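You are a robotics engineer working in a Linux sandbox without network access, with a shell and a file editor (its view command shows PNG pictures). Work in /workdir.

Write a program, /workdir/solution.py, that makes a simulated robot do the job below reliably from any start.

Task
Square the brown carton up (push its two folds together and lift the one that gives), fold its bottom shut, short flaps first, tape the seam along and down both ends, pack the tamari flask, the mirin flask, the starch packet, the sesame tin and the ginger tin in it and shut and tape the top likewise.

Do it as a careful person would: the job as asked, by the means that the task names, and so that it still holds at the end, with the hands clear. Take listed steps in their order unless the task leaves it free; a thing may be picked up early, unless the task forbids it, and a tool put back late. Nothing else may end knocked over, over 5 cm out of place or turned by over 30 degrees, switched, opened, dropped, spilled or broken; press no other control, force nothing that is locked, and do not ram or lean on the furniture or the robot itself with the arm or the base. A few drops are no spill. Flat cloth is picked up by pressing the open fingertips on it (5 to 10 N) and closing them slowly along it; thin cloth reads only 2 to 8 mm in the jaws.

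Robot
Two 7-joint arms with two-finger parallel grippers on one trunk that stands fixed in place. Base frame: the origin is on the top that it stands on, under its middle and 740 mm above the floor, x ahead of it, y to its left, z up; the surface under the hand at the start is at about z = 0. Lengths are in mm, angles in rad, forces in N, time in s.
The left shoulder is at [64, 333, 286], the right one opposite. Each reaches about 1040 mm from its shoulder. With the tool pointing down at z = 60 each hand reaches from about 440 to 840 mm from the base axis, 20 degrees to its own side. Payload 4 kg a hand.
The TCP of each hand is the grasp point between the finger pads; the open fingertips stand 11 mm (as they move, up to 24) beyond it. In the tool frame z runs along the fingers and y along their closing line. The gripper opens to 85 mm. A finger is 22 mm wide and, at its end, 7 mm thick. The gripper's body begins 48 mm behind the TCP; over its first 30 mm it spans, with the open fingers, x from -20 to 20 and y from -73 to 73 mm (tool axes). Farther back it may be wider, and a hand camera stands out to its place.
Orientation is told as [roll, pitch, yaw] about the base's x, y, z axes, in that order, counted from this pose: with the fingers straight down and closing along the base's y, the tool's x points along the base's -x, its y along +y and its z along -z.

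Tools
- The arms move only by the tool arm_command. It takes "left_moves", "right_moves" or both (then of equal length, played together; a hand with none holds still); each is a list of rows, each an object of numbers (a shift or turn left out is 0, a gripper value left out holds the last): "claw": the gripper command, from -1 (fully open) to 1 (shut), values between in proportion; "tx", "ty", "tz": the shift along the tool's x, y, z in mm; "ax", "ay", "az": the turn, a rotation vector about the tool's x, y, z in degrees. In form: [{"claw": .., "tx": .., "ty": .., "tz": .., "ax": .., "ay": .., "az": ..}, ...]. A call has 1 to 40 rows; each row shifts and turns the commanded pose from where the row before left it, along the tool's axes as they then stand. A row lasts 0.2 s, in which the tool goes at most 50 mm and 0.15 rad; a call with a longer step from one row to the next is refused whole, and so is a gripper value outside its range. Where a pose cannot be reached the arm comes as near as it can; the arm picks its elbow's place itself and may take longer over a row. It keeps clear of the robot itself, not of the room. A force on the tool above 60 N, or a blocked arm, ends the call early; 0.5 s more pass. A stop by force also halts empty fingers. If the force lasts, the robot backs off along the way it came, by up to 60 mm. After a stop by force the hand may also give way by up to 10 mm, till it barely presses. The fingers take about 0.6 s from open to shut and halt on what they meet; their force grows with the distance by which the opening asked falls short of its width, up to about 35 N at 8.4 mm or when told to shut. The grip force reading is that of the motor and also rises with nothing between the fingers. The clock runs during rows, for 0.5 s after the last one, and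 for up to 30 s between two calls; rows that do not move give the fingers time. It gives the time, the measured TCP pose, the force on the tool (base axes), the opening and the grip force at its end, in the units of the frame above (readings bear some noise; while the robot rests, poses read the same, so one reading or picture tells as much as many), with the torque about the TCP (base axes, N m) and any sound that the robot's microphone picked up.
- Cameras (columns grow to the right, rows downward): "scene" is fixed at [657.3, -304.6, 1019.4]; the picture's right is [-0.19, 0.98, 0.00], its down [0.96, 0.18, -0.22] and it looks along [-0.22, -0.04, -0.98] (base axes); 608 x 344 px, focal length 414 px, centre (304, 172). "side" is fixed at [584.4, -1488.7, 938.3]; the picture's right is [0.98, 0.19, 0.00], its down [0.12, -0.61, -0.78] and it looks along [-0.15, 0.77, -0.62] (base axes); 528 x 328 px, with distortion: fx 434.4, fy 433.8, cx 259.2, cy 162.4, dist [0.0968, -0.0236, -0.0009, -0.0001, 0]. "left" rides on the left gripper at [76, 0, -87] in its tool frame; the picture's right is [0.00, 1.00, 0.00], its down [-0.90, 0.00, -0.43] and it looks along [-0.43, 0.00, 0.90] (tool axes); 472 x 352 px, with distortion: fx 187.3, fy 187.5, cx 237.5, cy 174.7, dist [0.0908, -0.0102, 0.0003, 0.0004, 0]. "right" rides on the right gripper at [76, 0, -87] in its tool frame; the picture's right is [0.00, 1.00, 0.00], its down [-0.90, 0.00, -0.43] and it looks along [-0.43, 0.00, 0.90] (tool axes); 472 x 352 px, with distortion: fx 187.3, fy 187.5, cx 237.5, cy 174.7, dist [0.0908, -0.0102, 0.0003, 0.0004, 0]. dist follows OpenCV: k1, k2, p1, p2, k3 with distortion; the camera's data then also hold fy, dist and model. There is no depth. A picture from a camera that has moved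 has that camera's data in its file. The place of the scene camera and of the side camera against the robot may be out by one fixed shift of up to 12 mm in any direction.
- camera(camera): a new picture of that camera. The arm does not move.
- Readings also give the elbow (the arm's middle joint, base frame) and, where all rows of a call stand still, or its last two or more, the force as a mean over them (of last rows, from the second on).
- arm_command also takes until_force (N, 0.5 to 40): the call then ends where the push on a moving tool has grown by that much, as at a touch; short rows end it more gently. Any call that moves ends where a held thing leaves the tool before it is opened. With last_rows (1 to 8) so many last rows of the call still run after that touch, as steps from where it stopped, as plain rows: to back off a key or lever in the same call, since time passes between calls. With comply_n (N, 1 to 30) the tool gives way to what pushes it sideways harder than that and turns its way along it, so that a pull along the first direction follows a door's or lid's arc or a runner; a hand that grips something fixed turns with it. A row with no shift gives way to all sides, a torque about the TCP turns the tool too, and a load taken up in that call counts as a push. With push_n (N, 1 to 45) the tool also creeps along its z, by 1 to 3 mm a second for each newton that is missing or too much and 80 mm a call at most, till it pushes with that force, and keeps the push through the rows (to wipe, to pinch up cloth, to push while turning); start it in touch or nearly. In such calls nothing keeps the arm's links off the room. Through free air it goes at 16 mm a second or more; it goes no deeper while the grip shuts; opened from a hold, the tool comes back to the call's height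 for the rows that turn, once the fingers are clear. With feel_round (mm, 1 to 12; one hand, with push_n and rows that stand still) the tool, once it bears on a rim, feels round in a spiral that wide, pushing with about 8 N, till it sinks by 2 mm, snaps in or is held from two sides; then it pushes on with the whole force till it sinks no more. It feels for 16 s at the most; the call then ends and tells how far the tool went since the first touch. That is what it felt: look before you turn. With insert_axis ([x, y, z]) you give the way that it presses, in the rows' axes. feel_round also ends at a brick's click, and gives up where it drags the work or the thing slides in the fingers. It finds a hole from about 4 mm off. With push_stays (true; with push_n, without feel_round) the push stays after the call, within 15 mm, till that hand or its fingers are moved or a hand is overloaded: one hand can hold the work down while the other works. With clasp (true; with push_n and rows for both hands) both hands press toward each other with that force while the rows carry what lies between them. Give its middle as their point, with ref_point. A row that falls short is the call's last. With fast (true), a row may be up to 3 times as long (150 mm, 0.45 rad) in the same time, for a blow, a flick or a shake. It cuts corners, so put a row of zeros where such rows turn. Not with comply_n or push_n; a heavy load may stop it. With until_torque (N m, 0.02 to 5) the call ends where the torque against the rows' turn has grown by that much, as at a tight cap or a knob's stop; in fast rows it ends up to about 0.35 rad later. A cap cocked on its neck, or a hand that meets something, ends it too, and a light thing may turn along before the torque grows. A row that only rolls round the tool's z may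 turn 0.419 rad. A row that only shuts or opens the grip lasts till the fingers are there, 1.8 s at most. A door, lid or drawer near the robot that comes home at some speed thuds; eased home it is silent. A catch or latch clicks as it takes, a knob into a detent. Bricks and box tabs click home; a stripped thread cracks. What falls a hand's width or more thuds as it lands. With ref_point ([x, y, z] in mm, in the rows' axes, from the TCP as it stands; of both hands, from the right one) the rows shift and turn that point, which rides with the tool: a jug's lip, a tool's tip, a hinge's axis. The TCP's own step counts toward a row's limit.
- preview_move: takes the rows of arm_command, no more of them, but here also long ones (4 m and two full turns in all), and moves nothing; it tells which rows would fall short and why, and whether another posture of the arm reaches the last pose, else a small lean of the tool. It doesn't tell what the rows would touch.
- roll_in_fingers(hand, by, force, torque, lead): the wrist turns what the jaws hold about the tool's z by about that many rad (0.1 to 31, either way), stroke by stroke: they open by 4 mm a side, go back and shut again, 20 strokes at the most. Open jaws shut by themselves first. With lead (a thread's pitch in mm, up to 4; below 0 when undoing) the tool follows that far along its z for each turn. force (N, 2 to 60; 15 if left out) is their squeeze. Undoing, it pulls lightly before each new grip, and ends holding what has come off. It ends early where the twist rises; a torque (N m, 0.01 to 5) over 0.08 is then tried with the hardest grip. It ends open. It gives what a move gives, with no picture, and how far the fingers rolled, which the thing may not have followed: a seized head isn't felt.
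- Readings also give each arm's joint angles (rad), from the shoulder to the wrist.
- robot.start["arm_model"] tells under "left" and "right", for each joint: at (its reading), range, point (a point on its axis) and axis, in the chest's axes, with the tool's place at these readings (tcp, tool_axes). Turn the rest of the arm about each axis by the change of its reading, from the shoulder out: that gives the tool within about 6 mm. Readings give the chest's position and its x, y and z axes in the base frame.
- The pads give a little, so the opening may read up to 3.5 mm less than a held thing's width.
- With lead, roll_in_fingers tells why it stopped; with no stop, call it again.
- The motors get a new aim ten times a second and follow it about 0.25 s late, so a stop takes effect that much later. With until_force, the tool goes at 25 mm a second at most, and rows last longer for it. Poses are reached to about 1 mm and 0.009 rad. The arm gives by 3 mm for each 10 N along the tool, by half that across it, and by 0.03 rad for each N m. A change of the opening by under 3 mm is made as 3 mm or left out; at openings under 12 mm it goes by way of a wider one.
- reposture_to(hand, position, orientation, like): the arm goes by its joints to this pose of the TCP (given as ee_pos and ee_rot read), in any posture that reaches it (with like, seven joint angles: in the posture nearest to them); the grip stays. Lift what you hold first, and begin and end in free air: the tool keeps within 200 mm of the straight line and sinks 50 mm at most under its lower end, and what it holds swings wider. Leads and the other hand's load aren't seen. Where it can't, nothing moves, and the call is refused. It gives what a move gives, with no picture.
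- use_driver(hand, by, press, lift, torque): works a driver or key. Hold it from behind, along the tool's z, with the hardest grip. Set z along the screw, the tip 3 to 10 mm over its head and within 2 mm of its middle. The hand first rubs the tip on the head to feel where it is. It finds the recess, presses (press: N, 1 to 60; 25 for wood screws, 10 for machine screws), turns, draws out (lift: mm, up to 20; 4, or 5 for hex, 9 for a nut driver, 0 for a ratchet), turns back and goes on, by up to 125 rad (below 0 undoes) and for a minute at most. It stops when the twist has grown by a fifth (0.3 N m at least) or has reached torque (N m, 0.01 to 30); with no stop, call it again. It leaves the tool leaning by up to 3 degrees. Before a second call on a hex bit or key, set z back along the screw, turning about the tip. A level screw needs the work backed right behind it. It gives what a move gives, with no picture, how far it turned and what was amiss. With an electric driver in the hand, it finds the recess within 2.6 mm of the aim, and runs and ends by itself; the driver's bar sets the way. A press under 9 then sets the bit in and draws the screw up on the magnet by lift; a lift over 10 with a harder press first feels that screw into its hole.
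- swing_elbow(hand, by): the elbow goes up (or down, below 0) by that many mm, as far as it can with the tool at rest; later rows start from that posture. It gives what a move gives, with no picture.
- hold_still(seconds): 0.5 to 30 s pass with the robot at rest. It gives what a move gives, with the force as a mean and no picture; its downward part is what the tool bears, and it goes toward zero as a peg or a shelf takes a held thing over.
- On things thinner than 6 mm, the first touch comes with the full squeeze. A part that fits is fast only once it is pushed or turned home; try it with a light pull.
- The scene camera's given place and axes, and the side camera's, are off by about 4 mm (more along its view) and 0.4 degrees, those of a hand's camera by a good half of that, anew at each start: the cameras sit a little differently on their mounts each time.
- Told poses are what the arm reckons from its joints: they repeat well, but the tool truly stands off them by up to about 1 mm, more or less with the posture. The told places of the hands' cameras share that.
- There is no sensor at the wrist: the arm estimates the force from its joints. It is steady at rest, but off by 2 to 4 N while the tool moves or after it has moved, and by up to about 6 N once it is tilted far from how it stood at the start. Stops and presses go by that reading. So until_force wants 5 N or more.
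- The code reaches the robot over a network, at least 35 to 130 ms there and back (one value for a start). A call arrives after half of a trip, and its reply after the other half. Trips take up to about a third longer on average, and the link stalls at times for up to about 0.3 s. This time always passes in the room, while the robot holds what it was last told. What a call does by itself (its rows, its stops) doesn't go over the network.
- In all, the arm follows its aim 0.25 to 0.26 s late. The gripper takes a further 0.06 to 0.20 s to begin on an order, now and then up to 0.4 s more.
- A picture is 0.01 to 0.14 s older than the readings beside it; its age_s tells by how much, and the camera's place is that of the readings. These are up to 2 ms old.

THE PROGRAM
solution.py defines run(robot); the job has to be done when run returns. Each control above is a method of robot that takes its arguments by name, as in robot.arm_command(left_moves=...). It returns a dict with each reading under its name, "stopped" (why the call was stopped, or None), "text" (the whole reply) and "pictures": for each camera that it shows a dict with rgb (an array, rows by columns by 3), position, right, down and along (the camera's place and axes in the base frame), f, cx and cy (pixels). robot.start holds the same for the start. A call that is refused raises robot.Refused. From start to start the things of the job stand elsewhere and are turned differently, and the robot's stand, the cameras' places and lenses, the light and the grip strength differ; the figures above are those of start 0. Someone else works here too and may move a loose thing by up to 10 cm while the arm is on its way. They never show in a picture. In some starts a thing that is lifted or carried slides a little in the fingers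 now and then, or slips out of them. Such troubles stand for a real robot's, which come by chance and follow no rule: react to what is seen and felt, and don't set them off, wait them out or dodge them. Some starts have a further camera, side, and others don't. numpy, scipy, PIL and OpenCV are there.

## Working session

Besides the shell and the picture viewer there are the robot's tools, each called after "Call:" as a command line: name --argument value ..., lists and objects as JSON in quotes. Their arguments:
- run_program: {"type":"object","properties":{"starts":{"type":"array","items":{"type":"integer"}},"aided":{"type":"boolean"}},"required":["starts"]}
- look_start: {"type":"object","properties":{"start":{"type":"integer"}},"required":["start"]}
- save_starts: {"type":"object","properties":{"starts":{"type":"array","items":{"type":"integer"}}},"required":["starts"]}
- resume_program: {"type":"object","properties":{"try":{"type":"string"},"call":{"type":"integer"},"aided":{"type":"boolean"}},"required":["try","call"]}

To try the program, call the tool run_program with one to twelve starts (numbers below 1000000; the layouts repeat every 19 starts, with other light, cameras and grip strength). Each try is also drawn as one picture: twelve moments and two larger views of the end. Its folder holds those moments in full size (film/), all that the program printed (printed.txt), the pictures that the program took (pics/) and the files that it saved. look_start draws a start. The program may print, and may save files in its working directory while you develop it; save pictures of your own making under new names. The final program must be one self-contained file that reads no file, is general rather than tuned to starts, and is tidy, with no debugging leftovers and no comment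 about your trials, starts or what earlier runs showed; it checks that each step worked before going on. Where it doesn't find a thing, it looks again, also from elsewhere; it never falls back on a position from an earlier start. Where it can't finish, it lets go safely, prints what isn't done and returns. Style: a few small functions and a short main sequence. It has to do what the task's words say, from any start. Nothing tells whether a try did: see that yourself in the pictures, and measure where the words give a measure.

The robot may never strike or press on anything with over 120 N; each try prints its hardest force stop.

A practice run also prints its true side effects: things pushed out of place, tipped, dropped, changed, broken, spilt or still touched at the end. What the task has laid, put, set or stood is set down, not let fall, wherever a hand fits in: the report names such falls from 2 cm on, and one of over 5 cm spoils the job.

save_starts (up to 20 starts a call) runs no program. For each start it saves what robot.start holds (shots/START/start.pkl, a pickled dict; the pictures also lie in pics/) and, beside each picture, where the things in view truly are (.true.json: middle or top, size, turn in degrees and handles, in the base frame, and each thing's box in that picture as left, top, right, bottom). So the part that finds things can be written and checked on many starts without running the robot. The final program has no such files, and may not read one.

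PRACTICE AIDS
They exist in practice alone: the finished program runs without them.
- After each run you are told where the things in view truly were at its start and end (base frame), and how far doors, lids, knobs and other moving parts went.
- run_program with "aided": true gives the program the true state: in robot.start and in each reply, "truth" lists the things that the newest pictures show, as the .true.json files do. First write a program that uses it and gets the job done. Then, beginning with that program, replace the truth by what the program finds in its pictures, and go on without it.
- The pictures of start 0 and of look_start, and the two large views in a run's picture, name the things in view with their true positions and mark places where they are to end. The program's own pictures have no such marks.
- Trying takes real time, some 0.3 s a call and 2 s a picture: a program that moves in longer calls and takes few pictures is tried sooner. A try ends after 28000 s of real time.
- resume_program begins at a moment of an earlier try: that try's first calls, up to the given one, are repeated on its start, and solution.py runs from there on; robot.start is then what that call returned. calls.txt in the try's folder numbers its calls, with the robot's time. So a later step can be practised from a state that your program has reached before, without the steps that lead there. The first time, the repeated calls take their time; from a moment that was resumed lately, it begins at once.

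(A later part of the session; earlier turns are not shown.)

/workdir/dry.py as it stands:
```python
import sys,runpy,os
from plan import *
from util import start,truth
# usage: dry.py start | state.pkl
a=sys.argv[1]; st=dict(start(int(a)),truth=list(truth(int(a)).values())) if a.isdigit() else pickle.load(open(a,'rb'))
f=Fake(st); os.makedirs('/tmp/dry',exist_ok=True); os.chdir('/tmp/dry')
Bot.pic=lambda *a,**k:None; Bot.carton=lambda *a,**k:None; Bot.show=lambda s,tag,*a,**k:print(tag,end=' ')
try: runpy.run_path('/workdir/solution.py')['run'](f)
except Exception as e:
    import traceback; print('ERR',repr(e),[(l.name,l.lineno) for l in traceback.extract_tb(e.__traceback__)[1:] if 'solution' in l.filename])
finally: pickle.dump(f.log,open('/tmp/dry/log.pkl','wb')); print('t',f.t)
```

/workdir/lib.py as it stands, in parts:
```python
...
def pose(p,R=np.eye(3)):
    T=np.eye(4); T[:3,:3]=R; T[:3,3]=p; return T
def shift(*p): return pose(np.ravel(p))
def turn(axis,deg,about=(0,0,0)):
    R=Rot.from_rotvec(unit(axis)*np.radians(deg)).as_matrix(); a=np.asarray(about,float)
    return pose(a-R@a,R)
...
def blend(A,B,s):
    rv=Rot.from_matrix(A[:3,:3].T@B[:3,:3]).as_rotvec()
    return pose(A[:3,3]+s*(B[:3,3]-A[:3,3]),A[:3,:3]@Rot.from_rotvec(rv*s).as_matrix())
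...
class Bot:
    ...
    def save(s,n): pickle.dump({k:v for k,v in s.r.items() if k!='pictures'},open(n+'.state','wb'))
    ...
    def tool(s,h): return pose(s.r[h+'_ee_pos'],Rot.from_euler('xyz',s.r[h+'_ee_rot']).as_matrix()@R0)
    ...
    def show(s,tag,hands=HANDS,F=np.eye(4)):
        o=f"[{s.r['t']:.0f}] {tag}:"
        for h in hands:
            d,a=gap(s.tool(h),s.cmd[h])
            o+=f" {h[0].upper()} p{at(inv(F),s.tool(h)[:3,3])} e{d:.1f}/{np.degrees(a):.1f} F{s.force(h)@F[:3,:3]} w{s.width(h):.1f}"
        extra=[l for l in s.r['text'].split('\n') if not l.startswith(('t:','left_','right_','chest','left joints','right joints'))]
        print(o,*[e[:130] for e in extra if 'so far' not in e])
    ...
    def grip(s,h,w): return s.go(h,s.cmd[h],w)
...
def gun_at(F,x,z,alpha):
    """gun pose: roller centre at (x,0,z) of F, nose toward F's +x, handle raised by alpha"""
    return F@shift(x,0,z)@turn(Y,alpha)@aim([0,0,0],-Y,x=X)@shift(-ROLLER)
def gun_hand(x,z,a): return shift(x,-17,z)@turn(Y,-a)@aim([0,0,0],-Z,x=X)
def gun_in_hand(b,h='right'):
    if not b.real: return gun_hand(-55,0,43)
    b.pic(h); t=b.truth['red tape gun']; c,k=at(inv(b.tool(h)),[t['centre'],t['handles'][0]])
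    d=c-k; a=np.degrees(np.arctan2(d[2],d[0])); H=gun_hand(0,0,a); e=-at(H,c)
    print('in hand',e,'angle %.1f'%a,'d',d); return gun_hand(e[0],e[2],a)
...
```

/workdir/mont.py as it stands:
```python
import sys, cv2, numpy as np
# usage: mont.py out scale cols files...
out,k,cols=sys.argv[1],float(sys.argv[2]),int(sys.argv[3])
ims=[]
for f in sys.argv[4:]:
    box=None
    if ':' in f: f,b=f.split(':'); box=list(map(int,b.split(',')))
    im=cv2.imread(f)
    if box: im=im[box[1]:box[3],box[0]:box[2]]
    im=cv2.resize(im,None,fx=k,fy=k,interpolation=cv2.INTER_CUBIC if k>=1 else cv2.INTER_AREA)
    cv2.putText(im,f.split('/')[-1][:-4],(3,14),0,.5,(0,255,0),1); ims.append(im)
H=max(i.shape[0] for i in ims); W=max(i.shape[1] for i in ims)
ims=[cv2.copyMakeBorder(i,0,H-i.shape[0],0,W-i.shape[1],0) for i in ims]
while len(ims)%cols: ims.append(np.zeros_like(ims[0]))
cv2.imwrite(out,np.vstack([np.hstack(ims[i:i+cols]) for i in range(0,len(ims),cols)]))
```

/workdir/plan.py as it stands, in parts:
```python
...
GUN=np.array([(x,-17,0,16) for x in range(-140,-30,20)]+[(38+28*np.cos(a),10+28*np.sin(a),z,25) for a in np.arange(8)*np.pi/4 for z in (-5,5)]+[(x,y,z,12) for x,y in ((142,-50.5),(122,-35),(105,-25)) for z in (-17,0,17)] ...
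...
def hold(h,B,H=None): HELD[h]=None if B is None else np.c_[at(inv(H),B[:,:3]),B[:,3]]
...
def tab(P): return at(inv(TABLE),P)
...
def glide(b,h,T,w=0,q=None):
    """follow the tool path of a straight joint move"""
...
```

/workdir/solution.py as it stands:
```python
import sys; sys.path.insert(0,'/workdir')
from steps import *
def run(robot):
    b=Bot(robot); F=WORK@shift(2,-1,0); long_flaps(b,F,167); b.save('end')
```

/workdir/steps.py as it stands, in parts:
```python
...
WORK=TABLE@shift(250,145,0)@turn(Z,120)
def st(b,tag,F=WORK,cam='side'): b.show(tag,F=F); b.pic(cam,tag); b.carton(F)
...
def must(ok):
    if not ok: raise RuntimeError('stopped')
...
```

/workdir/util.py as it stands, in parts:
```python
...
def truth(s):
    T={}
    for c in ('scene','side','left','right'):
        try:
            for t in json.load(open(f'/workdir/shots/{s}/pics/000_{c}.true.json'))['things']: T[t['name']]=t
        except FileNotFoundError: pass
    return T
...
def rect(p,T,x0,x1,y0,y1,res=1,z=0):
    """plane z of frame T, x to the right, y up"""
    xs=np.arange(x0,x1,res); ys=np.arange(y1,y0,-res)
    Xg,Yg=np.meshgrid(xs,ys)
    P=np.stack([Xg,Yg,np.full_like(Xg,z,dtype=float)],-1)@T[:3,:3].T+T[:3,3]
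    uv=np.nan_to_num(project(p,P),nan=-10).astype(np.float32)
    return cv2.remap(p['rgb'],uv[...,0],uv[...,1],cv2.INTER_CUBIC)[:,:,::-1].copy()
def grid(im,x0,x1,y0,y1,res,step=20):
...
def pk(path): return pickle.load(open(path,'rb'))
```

Call:
resume_program --try "035_start3" --call 54 --aided true

```text
start 3: the program ran to its end; ended at 150 s after 22 calls; force stops 0; side effects: carton back bottom is still touched; carton front bottom is still touched; picture: runs/039_start3/film.png
truly, at the start (base frame, mm): brown carton middle [422.0, -502.0, 2.0], turned -53.0 degrees; tamari flask middle [211.0, -491.0, 17.0], turned -105.0 degrees; brown carton inside top [389.0, -527.0, 74.0], turned -53.0 degrees; mirin flask middle [281.0, -375.0, 17.0], turned -45.0 degrees; starch packet middle [331.0, -287.0, 18.0], turned 30.0 degrees; sesame tin middle [398.0, -211.0, 19.0], turned -22.0 degrees; ginger tin middle [503.0, -323.0, 20.0], turned -163.0 degrees; brown carton left wall middle [404.0, -478.0, 8.0], turned to 2.0 degrees (shut 90.0, open 0.0); brown carton left bottom flap middle [340.0, -526.0, 8.0], turned to 0.0 degrees (shut 90.0, open 0.0); brown carton left top flap middle [468.0, -430.0, 8.0], turned to 0.0 degrees (shut 90.0, open 0.0); brown carton front bottom flap middle [355.0, -552.0, 2.0], turned to 0.0 degrees (shut 90.0, open 0.0); brown carton front top flap middle [490.0, -452.0, 2.0], turned to 0.0 degrees (shut 90.0, open 0.0); brown carton back wall middle [506.0, -614.0, 11.0], turned to 178.0 degrees (shut 90.0, open 0.0); brown carton back bottom flap middle [439.0, -664.0, 11.0], turned to 0.0 degrees (shut 90.0, open 0.0); brown carton back top flap middle [573.0, -564.0, 11.0], turned to 0.0 degrees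 (shut 90.0, open 0.0); brown carton right wall middle [524.0, -639.0, 4.0], turned to 2.0 degrees (shut 90.0, open 0.0)
truly, at the end (base frame, mm): brown carton middle [193.0, -92.0, 119.0], turned -102.0 degrees; tamari flask middle [211.0, -491.0, 17.0], turned -105.0 degrees; brown carton inside top [263.0, -107.0, 161.0], turned -102.0 degrees; mirin flask middle [281.0, -375.0, 17.0], turned -45.0 degrees; starch packet middle [331.0, -287.0, 18.0], turned 30.0 degrees; sesame tin middle [398.0, -211.0, 19.0], turned -22.0 degrees; ginger tin middle [503.0, -323.0, 20.0], turned -163.0 degrees; brown carton back bottom flap middle [298.0, -119.0, 167.0], turned to 90.1 degrees (shut 90.0, open 0.0); brown carton front bottom flap middle [228.0, -100.0, 167.0], turned to 90.3 degrees (shut 90.0, open 0.0); brown carton right bottom flap middle [250.0, -174.0, 163.0], turned to 90.0 degrees (shut 90.0, open 0.0); brown carton left bottom flap middle [276.0, -44.0, 163.0], turned to 90.0 degrees (shut 90.0, open 0.0); brown carton back wall middle [333.0, -126.0, 119.0], turned to 91.8 degrees (shut 90.0, open 0.0); brown carton right wall middle [242.0, -209.0, 119.0], turned to 88.2 degrees (shut 90.0, open 0.0); brown carton left wall middle [284.0, -10.0, 119.0], turned to 88.2 degrees (shut 90.0, open 0.0); brown carton back top flap middle [331.0, -126.0, 35.0], turned to 2.7 degrees (shut 90.0, open 0.0); brown carton right top flap middle [242.0, -209.0, 39.0], turned to 0.2 degrees (shut 90.0, open 0.0)
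truly, parts that move: brown carton left wall turns from 90 (shut) to 0 (open) degrees: 2 at the start, 2 to 88.2 on the way, 88.2 at the end; brown carton left bottom flap turns from 90 (shut) to 0 (open) degrees: 0 at the start, 0 to 115 on the way, 90 at the end; brown carton left top flap turns from 90 (shut) to 0 (open) degrees: 0 at the start, 0 to 0 on the way, 0 at the end; brown carton front bottom flap turns from 90 (shut) to 0 (open) degrees: 0 at the start, -1.3 to 90.3 on the way, 90.3 at the end; brown carton front top flap turns from 90 (shut) to 0 (open) degrees: 0 at the start, 0 to 4.3 on the way, 0.1 at the end; brown carton back wall turns from 90 (shut) to 0 (open) degrees: 178 at the start, 91.8 to 178 on the way, 91.8 at the end; brown carton back bottom flap turns from 90 (shut) to 0 (open) degrees: 0 at the start, -39.8 to 90.3 on the way, 90.1 at the end; brown carton back top flap turns from 90 (shut) to 0 (open) degrees: 0 at the start, -9.4 to 2.7 on the way, 2.7 at the end
   glide right want [0.52, 0.35, 0.0, 1.61, -0.22, 1.42, 2.42] got [-0.22, 0.65, -1.25, 1.59, 0.31, 1.43, 1.84]
[128] l0: L p[  8.  110.7 248.5] e0.5/0.3 F[-1.4 -1.9  1. ] w0.0 R p[  2.5 -39.7 155.1] e3.7/0.5 F[-2.3 -5.4 13. ] w85.2
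   carton [  3.9  79.  119. ] [200.0, 96.0, 4.0] yaw -105.0 tilt 90  bbf=-38 btf=-7 bw=92 fbf=-1 lbf=114 ltf=0 lw=88 rbf=112 rw=88
[131] l1: L p[  7.3  63.8 238.7] e1.6/0.5 F[-1.6  3.6  4.1] w0.0 R p[  2.4 -40.8 154.9] e3.8/0.7 F[-2.4 -7.  13. ] w85.2
   carton [  3.2  77.8 119. ] [200.0, 96.0, 4.0] yaw -105.0 tilt 90  bbf=-38 btf=-6 bw=92 fbf=32 lbf=114 ltf=0 lw=88 rbf=112 rw=88
[133] l2: L p[  6.8  41.6 197.5] e4.1/0.8 F[-1.4 -3.8  6.2] w0.0 R p[  2.3 -38.9 154. ] e2.5/0.7 F[-2.5 -2.7 10.7] w85.2
   carton [  3.4  80.9 119. ] [200.0, 96.0, 4.0] yaw -105.0 tilt 90  bbf=-40 btf=-9 bw=92 fbf=86 lbf=115 ltf=0 lw=88 rbf=112 rw=88
[140] l3: L p[-42.7  37.9 194.5] e6.0/0.5 F[ 3.   0.9 11.1] w0.0 R p[  12.6 -185.8  264.8] e1.5/0.4 F[-1.5 -0.3  0.5] w0.0
   carton [-42.2  81.2 119. ] [200.0, 96.0, 4.0] yaw -102.0 tilt 90  bbf=-29 bw=92 fbf=90 ftf=0 lbf=90 lw=88 rbf=90 rtf=0 rw=88
[146] l4: L p[-42.8  37.8 194.5] e6.0/0.5 F[ 2.2  0.4 10.5] w0.0 R p[ 23.7 -32.7 194. ] e4.5/0.7 F[-9.  -0.9 13.5] w0.0
   carton [-42.2  81.2 119. ] [200.0, 96.0, 4.0] yaw -102.0 tilt 90  bbf=90 bw=92 fbf=90 ftf=0 lbf=90 ltf=0 lw=88 rbf=90 rw=88
[148] l5: L p[-57.    4.8 189.9] e1.5/0.0 F[-0.1  1.7  3.9] w66.0 R p[ 25.3 -34.7 194.1] e3.1/0.5 F[-5.6 -2.6 12.5] w0.0
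   carton [-39.5  78.8 119. ] [200.0, 96.0, 4.0] yaw -102.0 tilt 90  bbf=90 btf=2 bw=92 fbf=89 lbf=90 ltf=0 lw=88 rbf=90 rw=88
[150] l6: L p[-57.3   4.1 188.6] e5.2/0.2 F[ 0.5  1.  10.3] w66.4 R p[ 30.9 -53.2 271.4] e1.9/0.5 F[-0.6 -0.6 -0.1] w0.0
   carton [-39.5  78.8 119. ] [200.0, 96.0, 4.0] yaw -102.0 tilt 90  bbf=90 btf=3 bw=92 fbf=90 lbf=90 lw=88 rbf=90 rtf=0 rw=88
```

```bash
cd /workdir; python - <<'EOF'
from steps import *
from util import *
for s in range(19):
    t=truth(s).get('red tape gun')
    if t: print(s,tab(np.array(t['centre'])),t['yaw'],t['size'],tab(np.array(t['handles'][0])))
    else: print(s,None)
print(truth(3)['red tape gun'] if 'red tape gun' in truth(3) else '')
EOF
grep -l gun_hand runs/*/solution.py | tail -3; cat $(grep -l gun_hand runs/*/solution.py | tail -1); python mont.py v/m.png 1.6 3 runs/039_start3/l{0,2,6}.png:180,0,420,170
```

```text
0 None
1 [1009.7  -18.4   29. ] 45.0 [307.0, 125.0, 58.0] [1026.7 -111.7   29. ]
2 None
3 None
4 None
5 None
6 None
7 None
8 None
9 None
10 None
11 None
12 None
13 None
14 [1049.3  -45.3   29. ] 45.0 [307.0, 125.0, 58.0] [1067.  -139.3   29. ]
15 None
16 None
17 None
18 None

runs/023_start1/solution.py
runs/024_start1/solution.py
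runs/025_start1/solution.py
import sys; sys.path.insert(0,'/workdir')
from plan import *
def run(robot):
    b=Bot(robot)
    H=gun_hand(-55,-3.5,39)
    C=TABLE@shift(781.5,-92,0)@turn(Z,15); hold('right',GUN,H)
    F=C@shift(60,0,13)@turn(Z,-90)
    def g(x,z,a,**kw): b.go('right',gun_at(F,x,z,a)@H,**kw)
    def st(tag,pic=True):
        b.show(tag,['right'],F)
        if pic: b.pic('side',tag); b.pic('scene',tag+'s'); b.carton(F)
    g(60,120,125); st('away')
    for a in (138,):
        g(75,40,a,wait=3); st('free',0)
        g(75,3,a,step=4,wait=8); st('press',1)
        g(75,3,110,step=8,wait=3); st(f'tilt',0)
        g(0,3,110,step=5,wait=3); st(f'pull',0)
        g(0,70,110,step=5,wait=3); st(f'a{a}')
```

View /workdir/v/m.png

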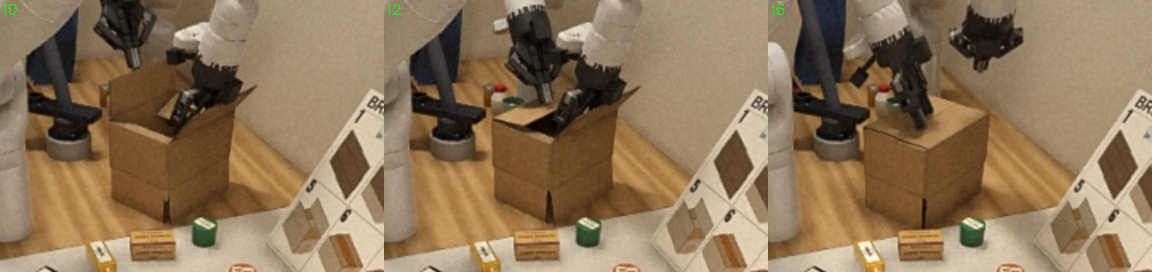

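```bash
cd /workdir; grep -l "red tape gun" runs/*/solution.py; cat $(grep -l "red tape gun" runs/*/solution.py | tail -1); cat $(dirname $(grep -l "red tape gun" runs/*/solution.py | tail -1))/printed.txt | cut -c1-250
```

```text
runs/004_start1/solution.py
runs/005_start1/solution.py
runs/006_start1/solution.py
runs/007_start9/solution.py
runs/014_start1/solution.py
runs/015_start1/solution.py
runs/016_start1/solution.py
runs/017_start1/solution.py
runs/018_start1/solution.py
runs/019_start1/solution.py
runs/020_start1/solution.py
import sys; sys.path.insert(0,'/workdir')
from plan import *
def run(robot):
    b=Bot(robot)
    H=shift(-42,-17,0)@turn(Y,-40)@aim([0,0,0],-Z,x=X)
    F=TABLE@shift(280,230,0)@turn(Z,90); hold('right',GUN,H)
    def g(x,z,a,**kw): b.go('right',gun_at(F,x,z,a)@H,**kw)
    def st(tag):
        b.show(tag,['right'],F); b.pic('left',tag)
        if b.real: t=b.truth['red tape gun']; print('   ',at(inv(F),t['centre']),at(inv(F)@b.cmd['right']@inv(H),[0,0,0]),t['yaw'],t['tilt'],[b.truth[n] for n in b.fresh if 'tape' in n and 'gun' not in n])
    b.go('left',shift(-130,130,50)@b.cmd['left'])
    b.go('right',shift(-120,150,50)@b.cmd['right'])
    g(100,150,45); print(b.q('right').round(2).tolist())
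    g(100,25,45,wait=3)
    view(b,'left',at(F,[90,150,260]),at(F,[60,30,0]))
    st('a')
    for z in (14,10,6): g(100,z,45,step=3,wait=3); st(f'z{z}')
    for x in (90,70,30,-10): g(x,6,45,step=5,wait=3); st(f'x{x}')
    for z in (20,40,70): g(-10,z,45,step=5,wait=3); st(f'u{z}')
[-0.22, 0.41, -0.36, 2.02, -1.04, 1.22, 0.11]
[43] a: R p[ -6.1  -0.5 178.6] e0.7/0.2 F[ 0.9 -1.3 -4.5] w22.0
    [ 45.1   2.1 152. ] [ 35.3  -0.  161.1] 49.0 92 []
[45] z14: R p[ -5.4  -0.9 171. ] e3.5/1.8 F[ 0.5 -1.9  3.5] w22.0
    [ 45.8   1.4 146. ] [ 35.3  -0.  150.1] 49.0 92 []
[46] z10: R p[ -5.2  -1.1 168.4] e4.9/2.4 F[-0.7 -1.3  6.6] w22.0
    [ 47.2   1.4 144. ] [ 35.3  -0.  146.1] 49.0 91 []
[48] z6: R p[ -5.   -0.9 165.9] e6.3/3.2 F[-0.1 -1.6  9.8] w22.3
    [ 47.2   1.4 143. ] [ 35.3  -0.  142.1] 49.0 91 []
[50] x90: R p[-14.2  -1.3 164.6] e5.5/3.3 F[ 3.3 -2.2  5.6] w22.3
    [ 38.7   1.4 142. ] [ 25.3  -0.  142.1] 48.0 90 []
[52] x70: R p[-34.3  -1.4 164.4] e5.2/3.3 F[ 2.8 -1.1  5.6] w22.9
    [ 18.2   0.7 142. ] [  5.3  -0.  142.1] 48.0 90 []
[55] x30: R p[-73.9  -0.9 164.2] e5.1/3.3 F[ 3.8 -2.4  5.6] w22.9
    [-20.7   1.4 142. ] [-34.7  -0.  142.1] 48.0 90 []
[58] x-10: R p[-114.3   -1.3  164.2] e5.0/3.3 F[ 3.3 -1.6  7.4] w22.9
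    [-61.    0.7 142. ] [-74.7  -0.  142.1] 48.0 90 []
[59] u20: R p[-115.6   -1.6  173.7] e1.8/0.2 F[ 1.6 -2.3 -5.2] w22.0
    [-64.5  -0.  147. ] [-74.7  -0.  156.1] 48.0 91 []
[62] u40: R p[-115.3   -1.3  193.2] e1.8/0.2 F[ 0.5 -2.2 -7.1] w22.0
    [-64.5  -0.  167. ] [-74.7  -0.  176.1] 48.0 91 []
[64] u70: R p[-115.8   -1.6  223.9] e1.8/0.2 F[ 1.1 -2.8 -6.4] w22.0
    [-65.2  -0.7 197. ] [-74.7  -0.  206.1] 48.0 91 []
```

```bash
cd /workdir; for r in 019 021; do cat runs/${r}_start1/solution.py; cut -c1-200 runs/${r}_start1/printed.txt | head -12; done; tail -2 runs/039_start3/calls.txt
```

```text
import sys; sys.path.insert(0,'/workdir')
from plan import *
def run(robot):
    b=Bot(robot)
    H=shift(-42,-17,0)@turn(Y,-40)@aim([0,0,0],-Z,x=X)
    F=TABLE@shift(280,250,0)@turn(Z,90)
    def g(x,z,a,**kw): b.go('right',gun_at(F,x,z,a)@H,**kw)
    def st(tag):
        b.show(tag,['right'],F); b.pic('left',tag)
        if b.real: t=b.truth['red tape gun']; print('   ',at(inv(F),t['centre']),at(inv(F)@b.cmd['right']@inv(H),[0,0,0]),t['yaw'],t['tilt'],[b.truth[n] for n in b.fresh if 'tape' in n and 'gun' not in n])
    view(b,'left',at(F,[80,130,190]),at(F,[50,0,20]))
    b.go('right',shift(-120,150,50)@b.cmd['right'])
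    g(100,150,45); print(b.q('right').round(2).tolist())
    g(100,25,45,wait=3); st('a')
    for z in (14,10,6): g(100,z,45,step=3,wait=3); st(f'z{z}')
    for x in (90,70,30,-10): g(x,6,45,step=5,wait=3); st(f'x{x}')
    for z in (20,40,70): g(-10,z,45,step=5,wait=3); st(f'u{z}')
[-0.18, 0.43, -0.37, 1.97, -1.05, 1.19, 0.06]
[34] a: R p[ -6.   -0.9 178.9] e1.0/0.5 F[ 0.7 -4.2 -2.4] w22.0
    [ 42.7 -12.7 155. ] [ 35.3  -0.  161.1] 25.0 81 []
[36] z14: R p[ -5.6  -1.3 169.2] e2.1/0.9 F[-0.3 -4.4 -1.1] w22.0
    [ 42.7 -12.7 146. ] [ 35.3  -0.  150.1] 25.0 81 []
[38] z10: R p[ -5.3  -1.  167.4] e3.9/1.5 F[-0.8 -4.2  3.4] w22.0
    [ 43.4 -13.4 145. ] [ 35.3  -0.  146.1] 25.0 80 []
[40] z6: R p[ -4.9  -0.9 165. ] e5.5/2.0 F[ 0.  -4.7  5.7] w22.0
    [ 43.4 -13.4 143. ] [ 35.3  -0.  142.1] 25.0 80 []
[42] x90: R p[-14.5   0.3 162.9] e3.6/1.9 F[ 3.3 -1.3  3. ] w22.3
    [ 34.3 -12.7 142. ] [ 25.3  -0.  142.1] 23.0 78 []
[44] x70: R p[-35.5   0.5 162.4] e2.8/2.0 F[ 2.3 -1.8  2. ] w22.3
import sys; sys.path.insert(0,'/workdir')
from plan import *
def run(robot):
    b=Bot(robot)
    H=shift(-55,-17,0)@turn(Y,-43)@aim([0,0,0],-Z,x=X)
    F=TABLE@shift(781,-92,13)@turn(Z,35); hold('right',GUN,H)
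    def g(x,z,a,**kw): b.go('right',gun_at(F,x,z,a)@H,**kw)
    def st(tag):
        b.show(tag,['right'],F); b.pic('side',tag)
        if b.real: b.carton(F); print([b.truth[n] for n in b.fresh if 'tape' in n and 'gun' not in n])
    g(120,150,45); print(b.q('right').round(2).tolist())
    g(120,25,45,wait=3)
    st('a')
    for z in (10,4): g(120,z,45,step=3,wait=3); st(f'z{z}')
    for x in (110,80,20): g(x,4,45,step=5,wait=3); st(f'x{x}')
    for z in (20,60): g(20,z,45,step=5,wait=3); st(f'u{z}')
[-1.15, 0.68, -0.08, 1.36, -0.94, 1.6, -0.09]
[26] a: R p[  4.4  -0.1 186.8] e1.2/0.4 F[ 0.3  0.6 -6.2] w22.0
   carton [-65.2  23.3 -11. ] [200.0, 96.0, 4.0] yaw -30.0 tilt 0  bbf=0 btf=0 bw=178 fbf=0 ftf=0 lbf=0 ltf=0 lw=2
[]
[28] z10: R p[  4.7  -0.2 172.2] e0.9/0.5 F[-0.1 -0.8 -5.8] w22.0
   carton [-65.2  23.3 -10. ] [200.0, 96.0, 4.0] yaw -30.0 tilt 0  bbf=0 btf=0 bw=178 fbf=-0 ftf=-0 lbf=0 ltf=0 lw=2
[]
[30] z4: R p[  4.9  -0.6 167.4] e0.8/1.4 F[-1.9  0.4  1.2] w22.0
   carton [-64.3  23.5  -8. ] [200.0, 96.0, 4.0] yaw -30.0 tilt 2  bbf=0 btf=0 bw=178 fbf=-0 ftf=-0 lbf=0 ltf=0 lw=2
[]
[31] x110: R p[ -5.4  -0.6 167.8] e1.1/1.4 F[ 1.3 -0.2 -2. ] w22.0
   carton [-64.3  23.5  -8. ] [200.0, 96.0, 4.0] yaw -30.0 tilt 2  bbf=0 btf=0 bw=178 fbf=-0 ftf=-0 lbf=0 ltf=0 lw=2
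75 150.1 s arm_command
76 150.2 s camera
```

```bash
cd /workdir; cat runs/017_start1/solution.py; cut -c1-200 runs/017_start1/printed.txt | head -12; head -22 runs/018_start1/solution.py;  cut -c1-200 runs/018_start1/printed.txt | head -8
```

```text
import sys; sys.path.insert(0,'/workdir')
from lib import *
def run(robot):
    b=Bot(robot)
    H=shift(-42,-17,0)@turn(Y,-40)@aim([0,0,0],-Z,x=X)
    F=TABLE@shift(300,230,0)@turn(Z,90)
    def g(x,z,a,**kw): b.go('right',gun_at(F,x,z,a)@H,**kw)
    def st(tag):
        b.show(tag,['right'],F); b.pic('left',tag); t=b.truth['red tape gun']; print('   ',at(inv(F),t['centre']),at(inv(F)@b.cmd['right']@inv(H),[0,0,0]),t['yaw'],t['tilt'],[b.truth[n] for n in b.fresh if 'tape' in n and 'gun' not in n])
    b.to('left',F@look([80,200,170],[30,0,20],-Z))
    b.go('right',shift(-120,150,50)@b.cmd['right'])
    g(100,150,45); print(b.q('right').round(2).tolist())
    g(100,25,45,wait=3); st('a')
    for z in (14,10,6): g(100,z,45,step=3,wait=3); st(f'z{z}')
    for x in (90,70,30,-10): g(x,6,45,step=5,wait=3); st(f'x{x}')
    for z in (20,40,70): g(-10,z,45,step=5,wait=3); st(f'u{z}')
Traceback (most recent call last):
  File "solution.py", line 10, in run
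    b.to('left',F@look([80,200,170],[30,0,20],-Z))
    ~~~~^^^^^^^^^^^^^^^^^^^^^^^^^^^^^^^^^^^^^^^^^^
  File "/workdir/lib.py", line 136, in to
    q=s.posture(h,T,q7); s.repose(h,T,q); s.show('repose',[h]); print('    want',None if q is None else q.round(2).tolist(),'got',s.q(h).round(2).tolist())
                         ~~~~~~~~^^^^^^^
  File "/workdir/lib.py", line 114, in repose
import sys; sys.path.insert(0,'/workdir')
from lib import *
def run(robot):
    b=Bot(robot)
    H=shift(-42,-17,0)@turn(Y,-40)@aim([0,0,0],-Z,x=X)
    F=TABLE@shift(300,230,0)@turn(Z,90)
    def g(x,z,a,**kw): b.go('right',gun_at(F,x,z,a)@H,**kw)
    def st(tag):
        b.show(tag,['right'],F); b.pic('left',tag); t=b.truth['red tape gun']; print('   ',at(inv(F),t['centre']),at(inv(F)@b.cmd['right']@inv(H),[0,0,0]),t['yaw'],t['tilt'],[b.truth[n] for n in b.fresh if 'tape' in n and 'gun' not in n])
    view(b,'left',at(F,[90,170,150]),at(F,[40,0,20]))
    b.go('right',shift(-120,150,50)@b.cmd['right'])
    g(100,150,45); print(b.q('right').round(2).tolist())
    g(100,25,45,wait=3); st('a')
    for z in (14,10,6): g(100,z,45,step=3,wait=3); st(f'z{z}')
    for x in (90,70,30,-10): g(x,6,45,step=5,wait=3); st(f'x{x}')
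    for z in (20,40,70): g(-10,z,45,step=5,wait=3); st(f'u{z}')
[-0.3, 0.37, -0.26, 1.71, -0.58, 1.51, 0.11]
[35] a: R p[-83.8 -80.2 291.5] e0.0/0.0 F[-19.3  -4.3   7.4] w22.0 stopped in row 3 (left hand): the arm was blocked (upper arm on something outside); the commanded pose is now the measured one ['the 
    [-37.  -81.1 263. ] [-44.2 -76.7 269.9] 39.0 76 []
[37] z14: R p[-80.2 -70.3 278.7] e0.0/0.0 F[-17.   -2.7   4.9] w22.3 stopped in row 10 (left hand): the arm was blocked (upper arm on something outside); the commanded pose is now the measured one ['t
    [-33.4 -73.4 250. ] [-40.5 -66.9 257. ] 37.0 77 []
[39] z10: R p[-83.2 -61.3 271.3] e0.0/0.0 F[-15.3  -1.6   4.4] w22.0 stopped in row 6 (left hand): the arm was blocked (upper arm on something outside); the commanded pose is now the measured one ['th
    [-39.8 -64.2 248. ] [-43.9 -57.6 249.1] 33.0 75 []
[41] z6: R p[-90.8 -57.9 273.2] e0.0/0.0 F[-21.6  -0.8   7.1] w22.0 stopped in row 3 (left hand): the arm was blocked (upper arm on something outside); the commanded pose is now the measured one ['the
```

```bash
cd /workdir; cat >> steps.py <<'EOF'
GH=gun_hand(-55,-3.5,39)
def fetch_gun(b):
    b.go(R,[TABLE@aim([400,60,330],-Z,x=[1,1,0])],55)
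    glide(b,R,TABLE@aim([880,-60,230],[.4,.3,-1],x=[.4,1,0]),55); b.pic(R,'gun')
    t=b.truth['red tape gun'] if b.real else dict(centre=at(TABLE,[980,38,29]),yaw=45)
    G=pose(t['centre'])@turn(Z,t['yaw']); print(tab(G[:3,3]),t['yaw'])
    b.go(R,G@GH@shift(0,0,-60)); must(b.go(R,G@GH,step=10)); b.show('at',[R]); b.grip(R,0); b.show('held',[R]); hold(R,GUN,GH)
    b.go(R,shift(0,0,20)@G@GH,step=10); b.go(R,[TABLE@shift(800,20,200)@turn(Z,90)@GH])
    return gun_in_hand(b) if b.real else GH
def to_tape(b,F,top,H):
    A=b.cmd[R]; B=gun_at(F,125,top+60,80)@H
    M=blend(A,B,.7); M[:3,3]=at(TABLE,[450,60,400])
    b.go(R,[M,B])
EOF
cat > solution.py <<'EOF'
import sys; sys.path.insert(0,'/workdir')
from steps import *
def run(robot):
    b=Bot(robot); F=WORK@shift(-36,9,0)@turn(Z,3); H=fetch_gun(b); to_tape(b,F,169,H); print(b.q(R).round(2).tolist()); st(b,'ready',F); b.save('end')
EOF
python dry.py runs/039_start3/end.state
```

```text
   ! 0 r.arms 3
   glide right want [-0.69, 0.54, -0.0, 1.5, -0.36, 0.73, 1.37] got [-1.07, 0.62, -0.64, 1.48, 0.23, 0.71, 0.92]
[980.  38.  29.] 45
at held    ! 5 r.leaflet 8; r.table 9
   ! 6 r.leaflet 11
   ! 7 r.joint 10 [-0.35, 0.42, -0.8, 1.31, -0.17, 1.94, -0.41]
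[0.14, 0.63, -0.76, 1.13, -0.43, 1.86, -1.06]
ready t 17.99999999999998
```

```bash
cd /workdir; python - <<'EOF'
s=open('steps.py').read()
s=s.replace("b.go(R,[TABLE@aim([400,60,330],-Z,x=[1,1,0])],55)","b.go(R,[shift(TABLE[:3,:3]@[100,-30,50])@b.cmd[R],TABLE@aim([450,60,330],-Z,x=[1,1,0])],55)")
s=s.replace("[980,38,29]","[978,20,29]").replace("TABLE@shift(800,20,200)@turn(Z,90)@GH","TABLE@shift(800,-20,200)@turn(Z,90)@GH")
s=s.replace("M=blend(A,B,.7); M[:3,3]=at(TABLE,[450,60,400])","M=blend(A,B,.7); M[:3,3]=at(TABLE,[420,120,380])")
open('steps.py','w').write(s)
EOF
python dry.py runs/039_start3/end.state
```

```text
   glide right want [-0.69, 0.54, -0.0, 1.5, -0.36, 0.73, 1.37] got [-1.22, 0.73, -0.95, 1.48, 0.58, 0.79, 0.67]
[978.  20.  29.] 45
at held    ! 5 r.table 9
   ! 7 r.joint 17 [-0.18, 0.58, -0.96, 1.22, -0.17, 1.87, -0.77]
[0.09, 0.67, -0.92, 1.13, -0.35, 1.83, -1.13]
ready t 19.599999999999977
```

Call:
resume_program --try "039_start3" --call 76 --aided true

```text
start 3: the program crashed; ended at 160 s after 3 calls; force stops 0; side effects: carton back bottom is still touched; carton front bottom is still touched; picture: runs/040_start3/film.png
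truly, at the start (base frame, mm): brown carton middle [422.0, -502.0, 2.0], turned -53.0 degrees; tamari flask middle [211.0, -491.0, 17.0], turned -105.0 degrees; brown carton inside top [389.0, -527.0, 74.0], turned -53.0 degrees; mirin flask middle [281.0, -375.0, 17.0], turned -45.0 degrees; starch packet middle [331.0, -287.0, 18.0], turned 30.0 degrees; sesame tin middle [398.0, -211.0, 19.0], turned -22.0 degrees; ginger tin middle [503.0, -323.0, 20.0], turned -163.0 degrees; brown carton left wall middle [404.0, -478.0, 8.0], turned to 2.0 degrees (shut 90.0, open 0.0); brown carton left bottom flap middle [340.0, -526.0, 8.0], turned to 0.0 degrees (shut 90.0, open 0.0); brown carton left top flap middle [468.0, -430.0, 8.0], turned to 0.0 degrees (shut 90.0, open 0.0); brown carton front bottom flap middle [355.0, -552.0, 2.0], turned to 0.0 degrees (shut 90.0, open 0.0); brown carton front top flap middle [490.0, -452.0, 2.0], turned to 0.0 degrees (shut 90.0, open 0.0); brown carton back wall middle [506.0, -614.0, 11.0], turned to 178.0 degrees (shut 90.0, open 0.0); brown carton back bottom flap middle [439.0, -664.0, 11.0], turned to 0.0 degrees (shut 90.0, open 0.0); brown carton back top flap middle [573.0, -564.0, 11.0], turned to 0.0 degrees (shut 90.0, open 0.0); brown carton right wall middle [524.0, -639.0, 4.0], turned to 2.0 degrees (shut 90.0, open 0.0)
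truly, at the end (base frame, mm): brown carton middle [193.0, -92.0, 119.0], turned -102.0 degrees; tamari flask middle [211.0, -491.0, 17.0], turned -105.0 degrees; brown carton inside top [263.0, -107.0, 161.0], turned -102.0 degrees; mirin flask middle [281.0, -375.0, 17.0], turned -45.0 degrees; starch packet middle [331.0, -287.0, 18.0], turned 30.0 degrees; sesame tin middle [398.0, -211.0, 19.0], turned -22.0 degrees; ginger tin middle [503.0, -323.0, 20.0], turned -163.0 degrees; brown carton back bottom flap middle [298.0, -119.0, 167.0], turned to 90.1 degrees (shut 90.0, open 0.0); brown carton front bottom flap middle [228.0, -100.0, 167.0], turned to 90.3 degrees (shut 90.0, open 0.0); brown carton right bottom flap middle [250.0, -174.0, 163.0], turned to 90.0 degrees (shut 90.0, open 0.0); brown carton left bottom flap middle [276.0, -44.0, 163.0], turned to 90.0 degrees (shut 90.0, open 0.0); brown carton back wall middle [333.0, -126.0, 119.0], turned to 91.8 degrees (shut 90.0, open 0.0); brown carton right wall middle [242.0, -209.0, 119.0], turned to 88.2 degrees (shut 90.0, open 0.0); brown carton left wall middle [284.0, -10.0, 119.0], turned to 88.2 degrees (shut 90.0, open 0.0); brown carton back top flap middle [331.0, -126.0, 35.0], turned to 2.7 degrees (shut 90.0, open 0.0); brown carton right top flap middle [242.0, -209.0, 39.0], turned to 0.2 degrees (shut 90.0, open 0.0)
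truly, parts that move: brown carton left wall turns from 90 (shut) to 0 (open) degrees: 2 at the start, 2 to 88.2 on the way, 88.2 at the end; brown carton left bottom flap turns from 90 (shut) to 0 (open) degrees: 0 at the start, 0 to 115 on the way, 90 at the end; brown carton left top flap turns from 90 (shut) to 0 (open) degrees: 0 at the start, 0 to 0 on the way, 0 at the end; brown carton front bottom flap turns from 90 (shut) to 0 (open) degrees: 0 at the start, -1.3 to 90.3 on the way, 90.3 at the end; brown carton front top flap turns from 90 (shut) to 0 (open) degrees: 0 at the start, 0 to 4.3 on the way, 0.1 at the end; brown carton back wall turns from 90 (shut) to 0 (open) degrees: 178 at the start, 91.8 to 178 on the way, 91.8 at the end; brown carton back bottom flap turns from 90 (shut) to 0 (open) degrees: 0 at the start, -39.8 to 90.3 on the way, 90.1 at the end; brown carton back top flap turns from 90 (shut) to 0 (open) degrees: 0 at the start, -9.4 to 2.7 on the way, 2.7 at the end
   glide right want [-0.69, 0.54, -0.0, 1.5, -0.36, 0.73, 1.37] got [-1.22, 0.73, -0.94, 1.48, 0.56, 0.77, 0.69]
Traceback (most recent call last):
  File "solution.py", line 4, in run
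    b=Bot(robot); F=WORK@shift(-36,9,0)@turn(Z,3); H=fetch_gun(b); to_tape(b,F,169,H); print(b.q(R).round(2).tolist()); st(b,'ready',F); b.save('end')
                                                     ~~~~~~~~~^^^
  File "/workdir/steps.py", line 74, in fetch_gun
    t=b.truth['red tape gun'] if b.real else dict(centre=at(TABLE,[978,20,29]),yaw=45)
      ~~~~~~~^^^^^^^^^^^^^^^^
KeyError: 'red tape gun'
```

View /workdir/runs/040_start3/gun.png

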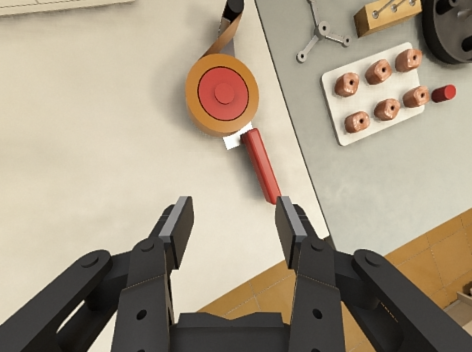

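```bash
cd /workdir; cat >> util.py <<'EOF'
def ray(p,uv):
    uv=np.asarray(uv,float).reshape(-1,1,2); K=np.array([[p['f'],0,p['cx']],[0,p.get('fy',p['f']),p['cy']],[0,0,1]])
    n=cv2.undistortPoints(uv,K,np.array(p.get('dist',[0]*5),float))[:,0]
    return n[:,:1]*np.asarray(p['right'])+n[:,1:]*np.asarray(p['down'])+np.asarray(p['along'])
def onz(p,uv,z):
    d=ray(p,uv); o=np.asarray(p['position']); return o+d*((z-o[2])/d[:,2:])
EOF
python - <<'EOF'
from steps import *
from util import *
p=pk('runs/040_start3/gun.pkl')
for z in (50,54,58): print(z,tab(onz(p,[(224,92)],z)))
for z in (29,44): print(z,tab(onz(p,[(250,133),(273,200)],z)))
ims=[grid(rect(p,TABLE,880,1100,-170,200,.6,z),880,1100,-170,200,.6) for z in (0,29,44,56)]
cv2.imwrite('v/m.png',np.hstack(ims))
EOF
```

```text
50 [[956.4  65.1  50. ]]
54 [[955.2  63.9  54. ]]
58 [[953.9  62.8  58. ]]
29 [[ 980.9   -2.4   29. ]
 [ 978.3 -125.4   29. ]]
44 [[ 975.3   -3.1   44. ]
 [ 972.8 -120.    44. ]]
```

View /workdir/v/m.png

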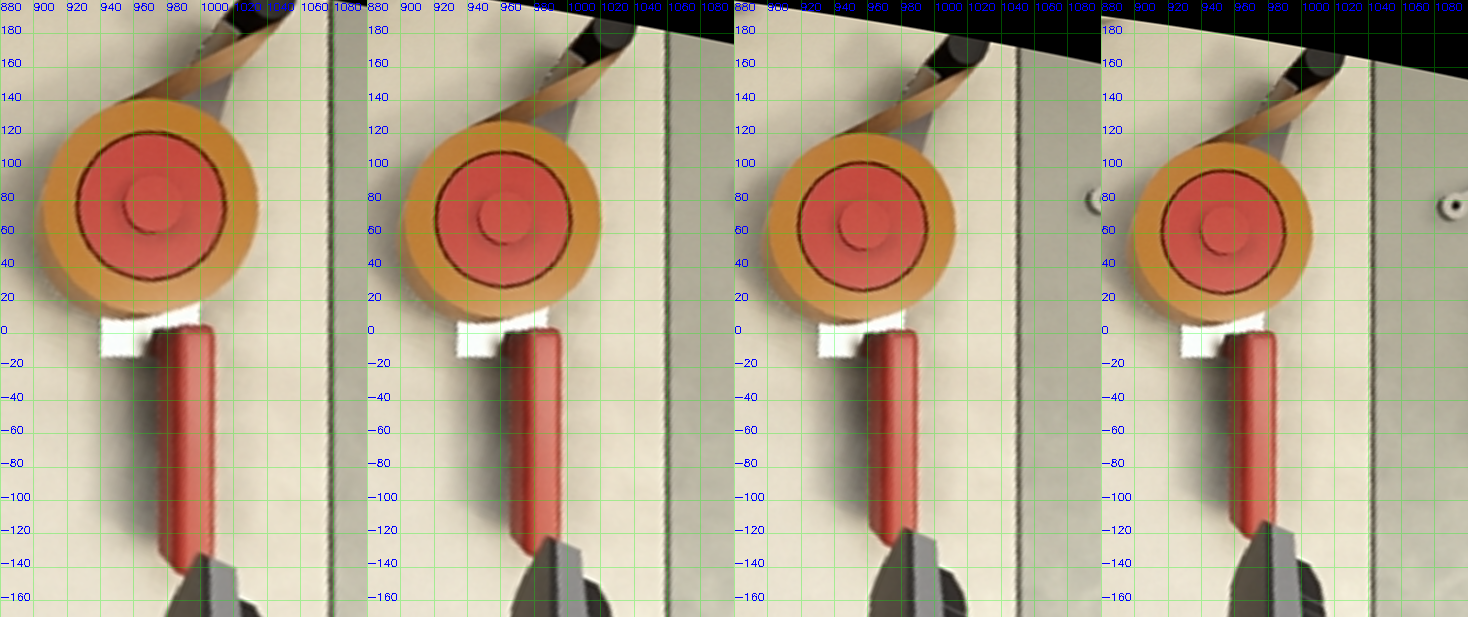

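```bash
cd /workdir; python - <<'EOF'
s=open('steps.py').read()
s=s.replace("t=b.truth['red tape gun'] if b.real else dict(centre=at(TABLE,[978,20,29]),yaw=45)","t=dict(centre=at(TABLE,[965,26,29]),yaw=45)")
s=s.replace("    return gun_in_hand(b) if b.real else GH","    b.pic(R,'inhand'); print([(n,b.truth[n]) for n in b.fresh if 'tape' in n]); return GH")
open('steps.py','w').write(s)
EOF
```

```text
(no output)
```

Call:
resume_program --try "039_start3" --call 76 --aided true

```text
start 3: the program ran to its end; ended at 172 s after 11 calls; force stops 0; side effects: carton back bottom is still touched; carton front bottom is still touched; tape gun is still touched; picture: runs/041_start3/film.png
truly, at the start (base frame, mm): brown carton middle [422.0, -502.0, 2.0], turned -53.0 degrees; tamari flask middle [211.0, -491.0, 17.0], turned -105.0 degrees; brown carton inside top [389.0, -527.0, 74.0], turned -53.0 degrees; mirin flask middle [281.0, -375.0, 17.0], turned -45.0 degrees; starch packet middle [331.0, -287.0, 18.0], turned 30.0 degrees; sesame tin middle [398.0, -211.0, 19.0], turned -22.0 degrees; ginger tin middle [503.0, -323.0, 20.0], turned -163.0 degrees; brown carton left wall middle [404.0, -478.0, 8.0], turned to 2.0 degrees (shut 90.0, open 0.0); brown carton left bottom flap middle [340.0, -526.0, 8.0], turned to 0.0 degrees (shut 90.0, open 0.0); brown carton left top flap middle [468.0, -430.0, 8.0], turned to 0.0 degrees (shut 90.0, open 0.0); brown carton front bottom flap middle [355.0, -552.0, 2.0], turned to 0.0 degrees (shut 90.0, open 0.0); brown carton front top flap middle [490.0, -452.0, 2.0], turned to 0.0 degrees (shut 90.0, open 0.0); brown carton back wall middle [506.0, -614.0, 11.0], turned to 178.0 degrees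 (shut 90.0, open 0.0); brown carton back bottom flap middle [439.0, -664.0, 11.0], turned to 0.0 degrees (shut 90.0, open 0.0); brown carton back top flap middle [573.0, -564.0, 11.0], turned to 0.0 degrees (shut 90.0, open 0.0); brown carton right wall middle [524.0, -639.0, 4.0], turned to 2.0 degrees (shut 90.0, open 0.0)
truly, at the end (base frame, mm): brown carton middle [193.0, -93.0, 119.0], turned -102.0 degrees; tamari flask middle [211.0, -491.0, 17.0], turned -105.0 degrees; brown carton inside top [263.0, -107.0, 161.0], turned -102.0 degrees; mirin flask middle [281.0, -375.0, 17.0], turned -45.0 degrees; starch packet middle [331.0, -287.0, 18.0], turned 30.0 degrees; sesame tin middle [398.0, -211.0, 19.0], turned -22.0 degrees; ginger tin middle [503.0, -323.0, 20.0], turned -163.0 degrees; brown carton back bottom flap middle [298.0, -119.0, 167.0], turned to 90.1 degrees (shut 90.0, open 0.0); brown carton front bottom flap middle [228.0, -100.0, 167.0], turned to 90.3 degrees (shut 90.0, open 0.0); brown carton right bottom flap middle [250.0, -174.0, 163.0], turned to 90.0 degrees (shut 90.0, open 0.0); red tape gun middle [293.0, 40.0, 381.0], turned 78.0 degrees; brown carton left bottom flap middle [276.0, -45.0, 163.0], turned to 90.0 degrees (shut 90.0, open 0.0); brown carton back wall middle [333.0, -126.0, 119.0], turned to 91.8 degrees (shut 90.0, open 0.0); brown carton right wall middle [242.0, -209.0, 119.0], turned to 88.2 degrees (shut 90.0, open 0.0); brown carton back top flap middle [331.0, -126.0, 35.0], turned to 2.7 degrees (shut 90.0, open 0.0); brown carton right top flap middle [242.0, -209.0, 39.0], turned to 0.2 degrees (shut 90.0, open 0.0)
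truly, parts that move: brown carton left wall turns from 90 (shut) to 0 (open) degrees: 2 at the start, 2 to 88.2 on the way, 88.2 at the end; brown carton left bottom flap turns from 90 (shut) to 0 (open) degrees: 0 at the start, 0 to 90 on the way, 90 at the end; brown carton left top flap turns from 90 (shut) to 0 (open) degrees: 0 at the start, 0 to 0 on the way, 0 at the end; brown carton front bottom flap turns from 90 (shut) to 0 (open) degrees: 0 at the start, 0 to 90.3 on the way, 90.3 at the end; brown carton front top flap turns from 90 (shut) to 0 (open) degrees: 0 at the start, -1.5 to 0 on the way, -1.5 at the end; brown carton back wall turns from 90 (shut) to 0 (open) degrees: 178 at the start, 91.8 to 178 on the way, 91.8 at the end; brown carton back bottom flap turns from 90 (shut) to 0 (open) degrees: 0 at the start, 0 to 90.1 on the way, 90.1 at the end; brown carton back top flap turns from 90 (shut) to 0 (open) degrees: 0 at the start, 0 to 2.7 on the way, 2.7 at the end
   glide right want [-0.69, 0.54, -0.0, 1.5, -0.36, 0.73, 1.37] got [-1.21, 0.73, -0.93, 1.48, 0.56, 0.78, 0.68]
[965.  26.  29.] 45
[163] at: R p[ 673.7 -713.6   22.4] e3.4/0.3 F[-1.  -1.2 -0.4] w55.2
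[165] held: R p[ 673.8 -715.2   25.5] e0.3/0.1 F[-3.1 -0.7  4.5] w22.0
[('red tape gun', {'name': 'red tape gun', 'centre': [549.0, -581.0, 197.0], 'size': [307.0, 125.0, 58.0], 'yaw': 45.0, 'tilt': 0, 'foot_top_z': [167.0, 226.0], 'handles': [[495.0, -659.0, 197.0]]})]
[0.09, 0.67, -0.92, 1.13, -0.36, 1.83, -1.12]
[172] ready: L p[-21.6  -3.9 188.4] e0.1/0.1 F[ 0.4  0.7 10.6] w66.4 R p[123.7   3.6 429.1] e0.3/0.5 F[-0.8 -1.5 -3.5] w22.0
   carton [ -0.8  69.7 119. ] [200.0, 96.0, 4.0] yaw -102.0 tilt 90  bbf=90 btf=3 bw=92 fbf=90 lbf=90 rbf=90 rtf=0 rw=88
```

```bash
cd /workdir; cat > solution.py <<'EOF'
import sys; sys.path.insert(0,'/workdir')
from steps import *
def run(robot):
    b=Bot(robot); F=WORK@shift(-34,9,0)@turn(Z,3); H=GH; hold(R,GUN,H); top=169
    b.cmd[L]=shift(0,0,-5)@b.cmd[L]
    def g(x,z,a,**kw): must(b.go(R,gun_at(F,x,top+z,a)@H,**kw))
    def s(tag):
        b.show(tag,F=F); b.pic(R,tag)
        if b.real:
            t=b.truth['red tape gun']; print('    gun',at(inv(F),t['centre']),at(inv(F)@b.tool(R)@inv(H),[0,0,0]),t['yaw'],t['tilt'],[b.truth[n] for n in b.fresh if 'tape' in n and 'gun' not in n])
    g(135,30,85); g(135,-55,85); s('a')
    g(112,-55,85,step=4,wait=3); s('b')
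    g(108,-55,85,step=4,wait=3); s('c')
    g(108,-20,85,step=5,wait=2); s('d')
    for t in (0,30,60,90): g(104+6*np.cos(np.radians(t)),6*np.sin(np.radians(t)),85,step=4)
    s('e')
    g(60,6,80,step=5,wait=2); s('f'); st(b,'g',F); b.save('end')
EOF
python dry.py runs/041_start3/end.state; tail -1 runs/041_start3/calls.txt
```

```text
   ! 0 r.joint 21 [0.21, 0.75, -0.87, 1.06, -0.31, 1.83, -1.21]
a b c d e f g t 14.799999999999988
87 171.9 s camera
```

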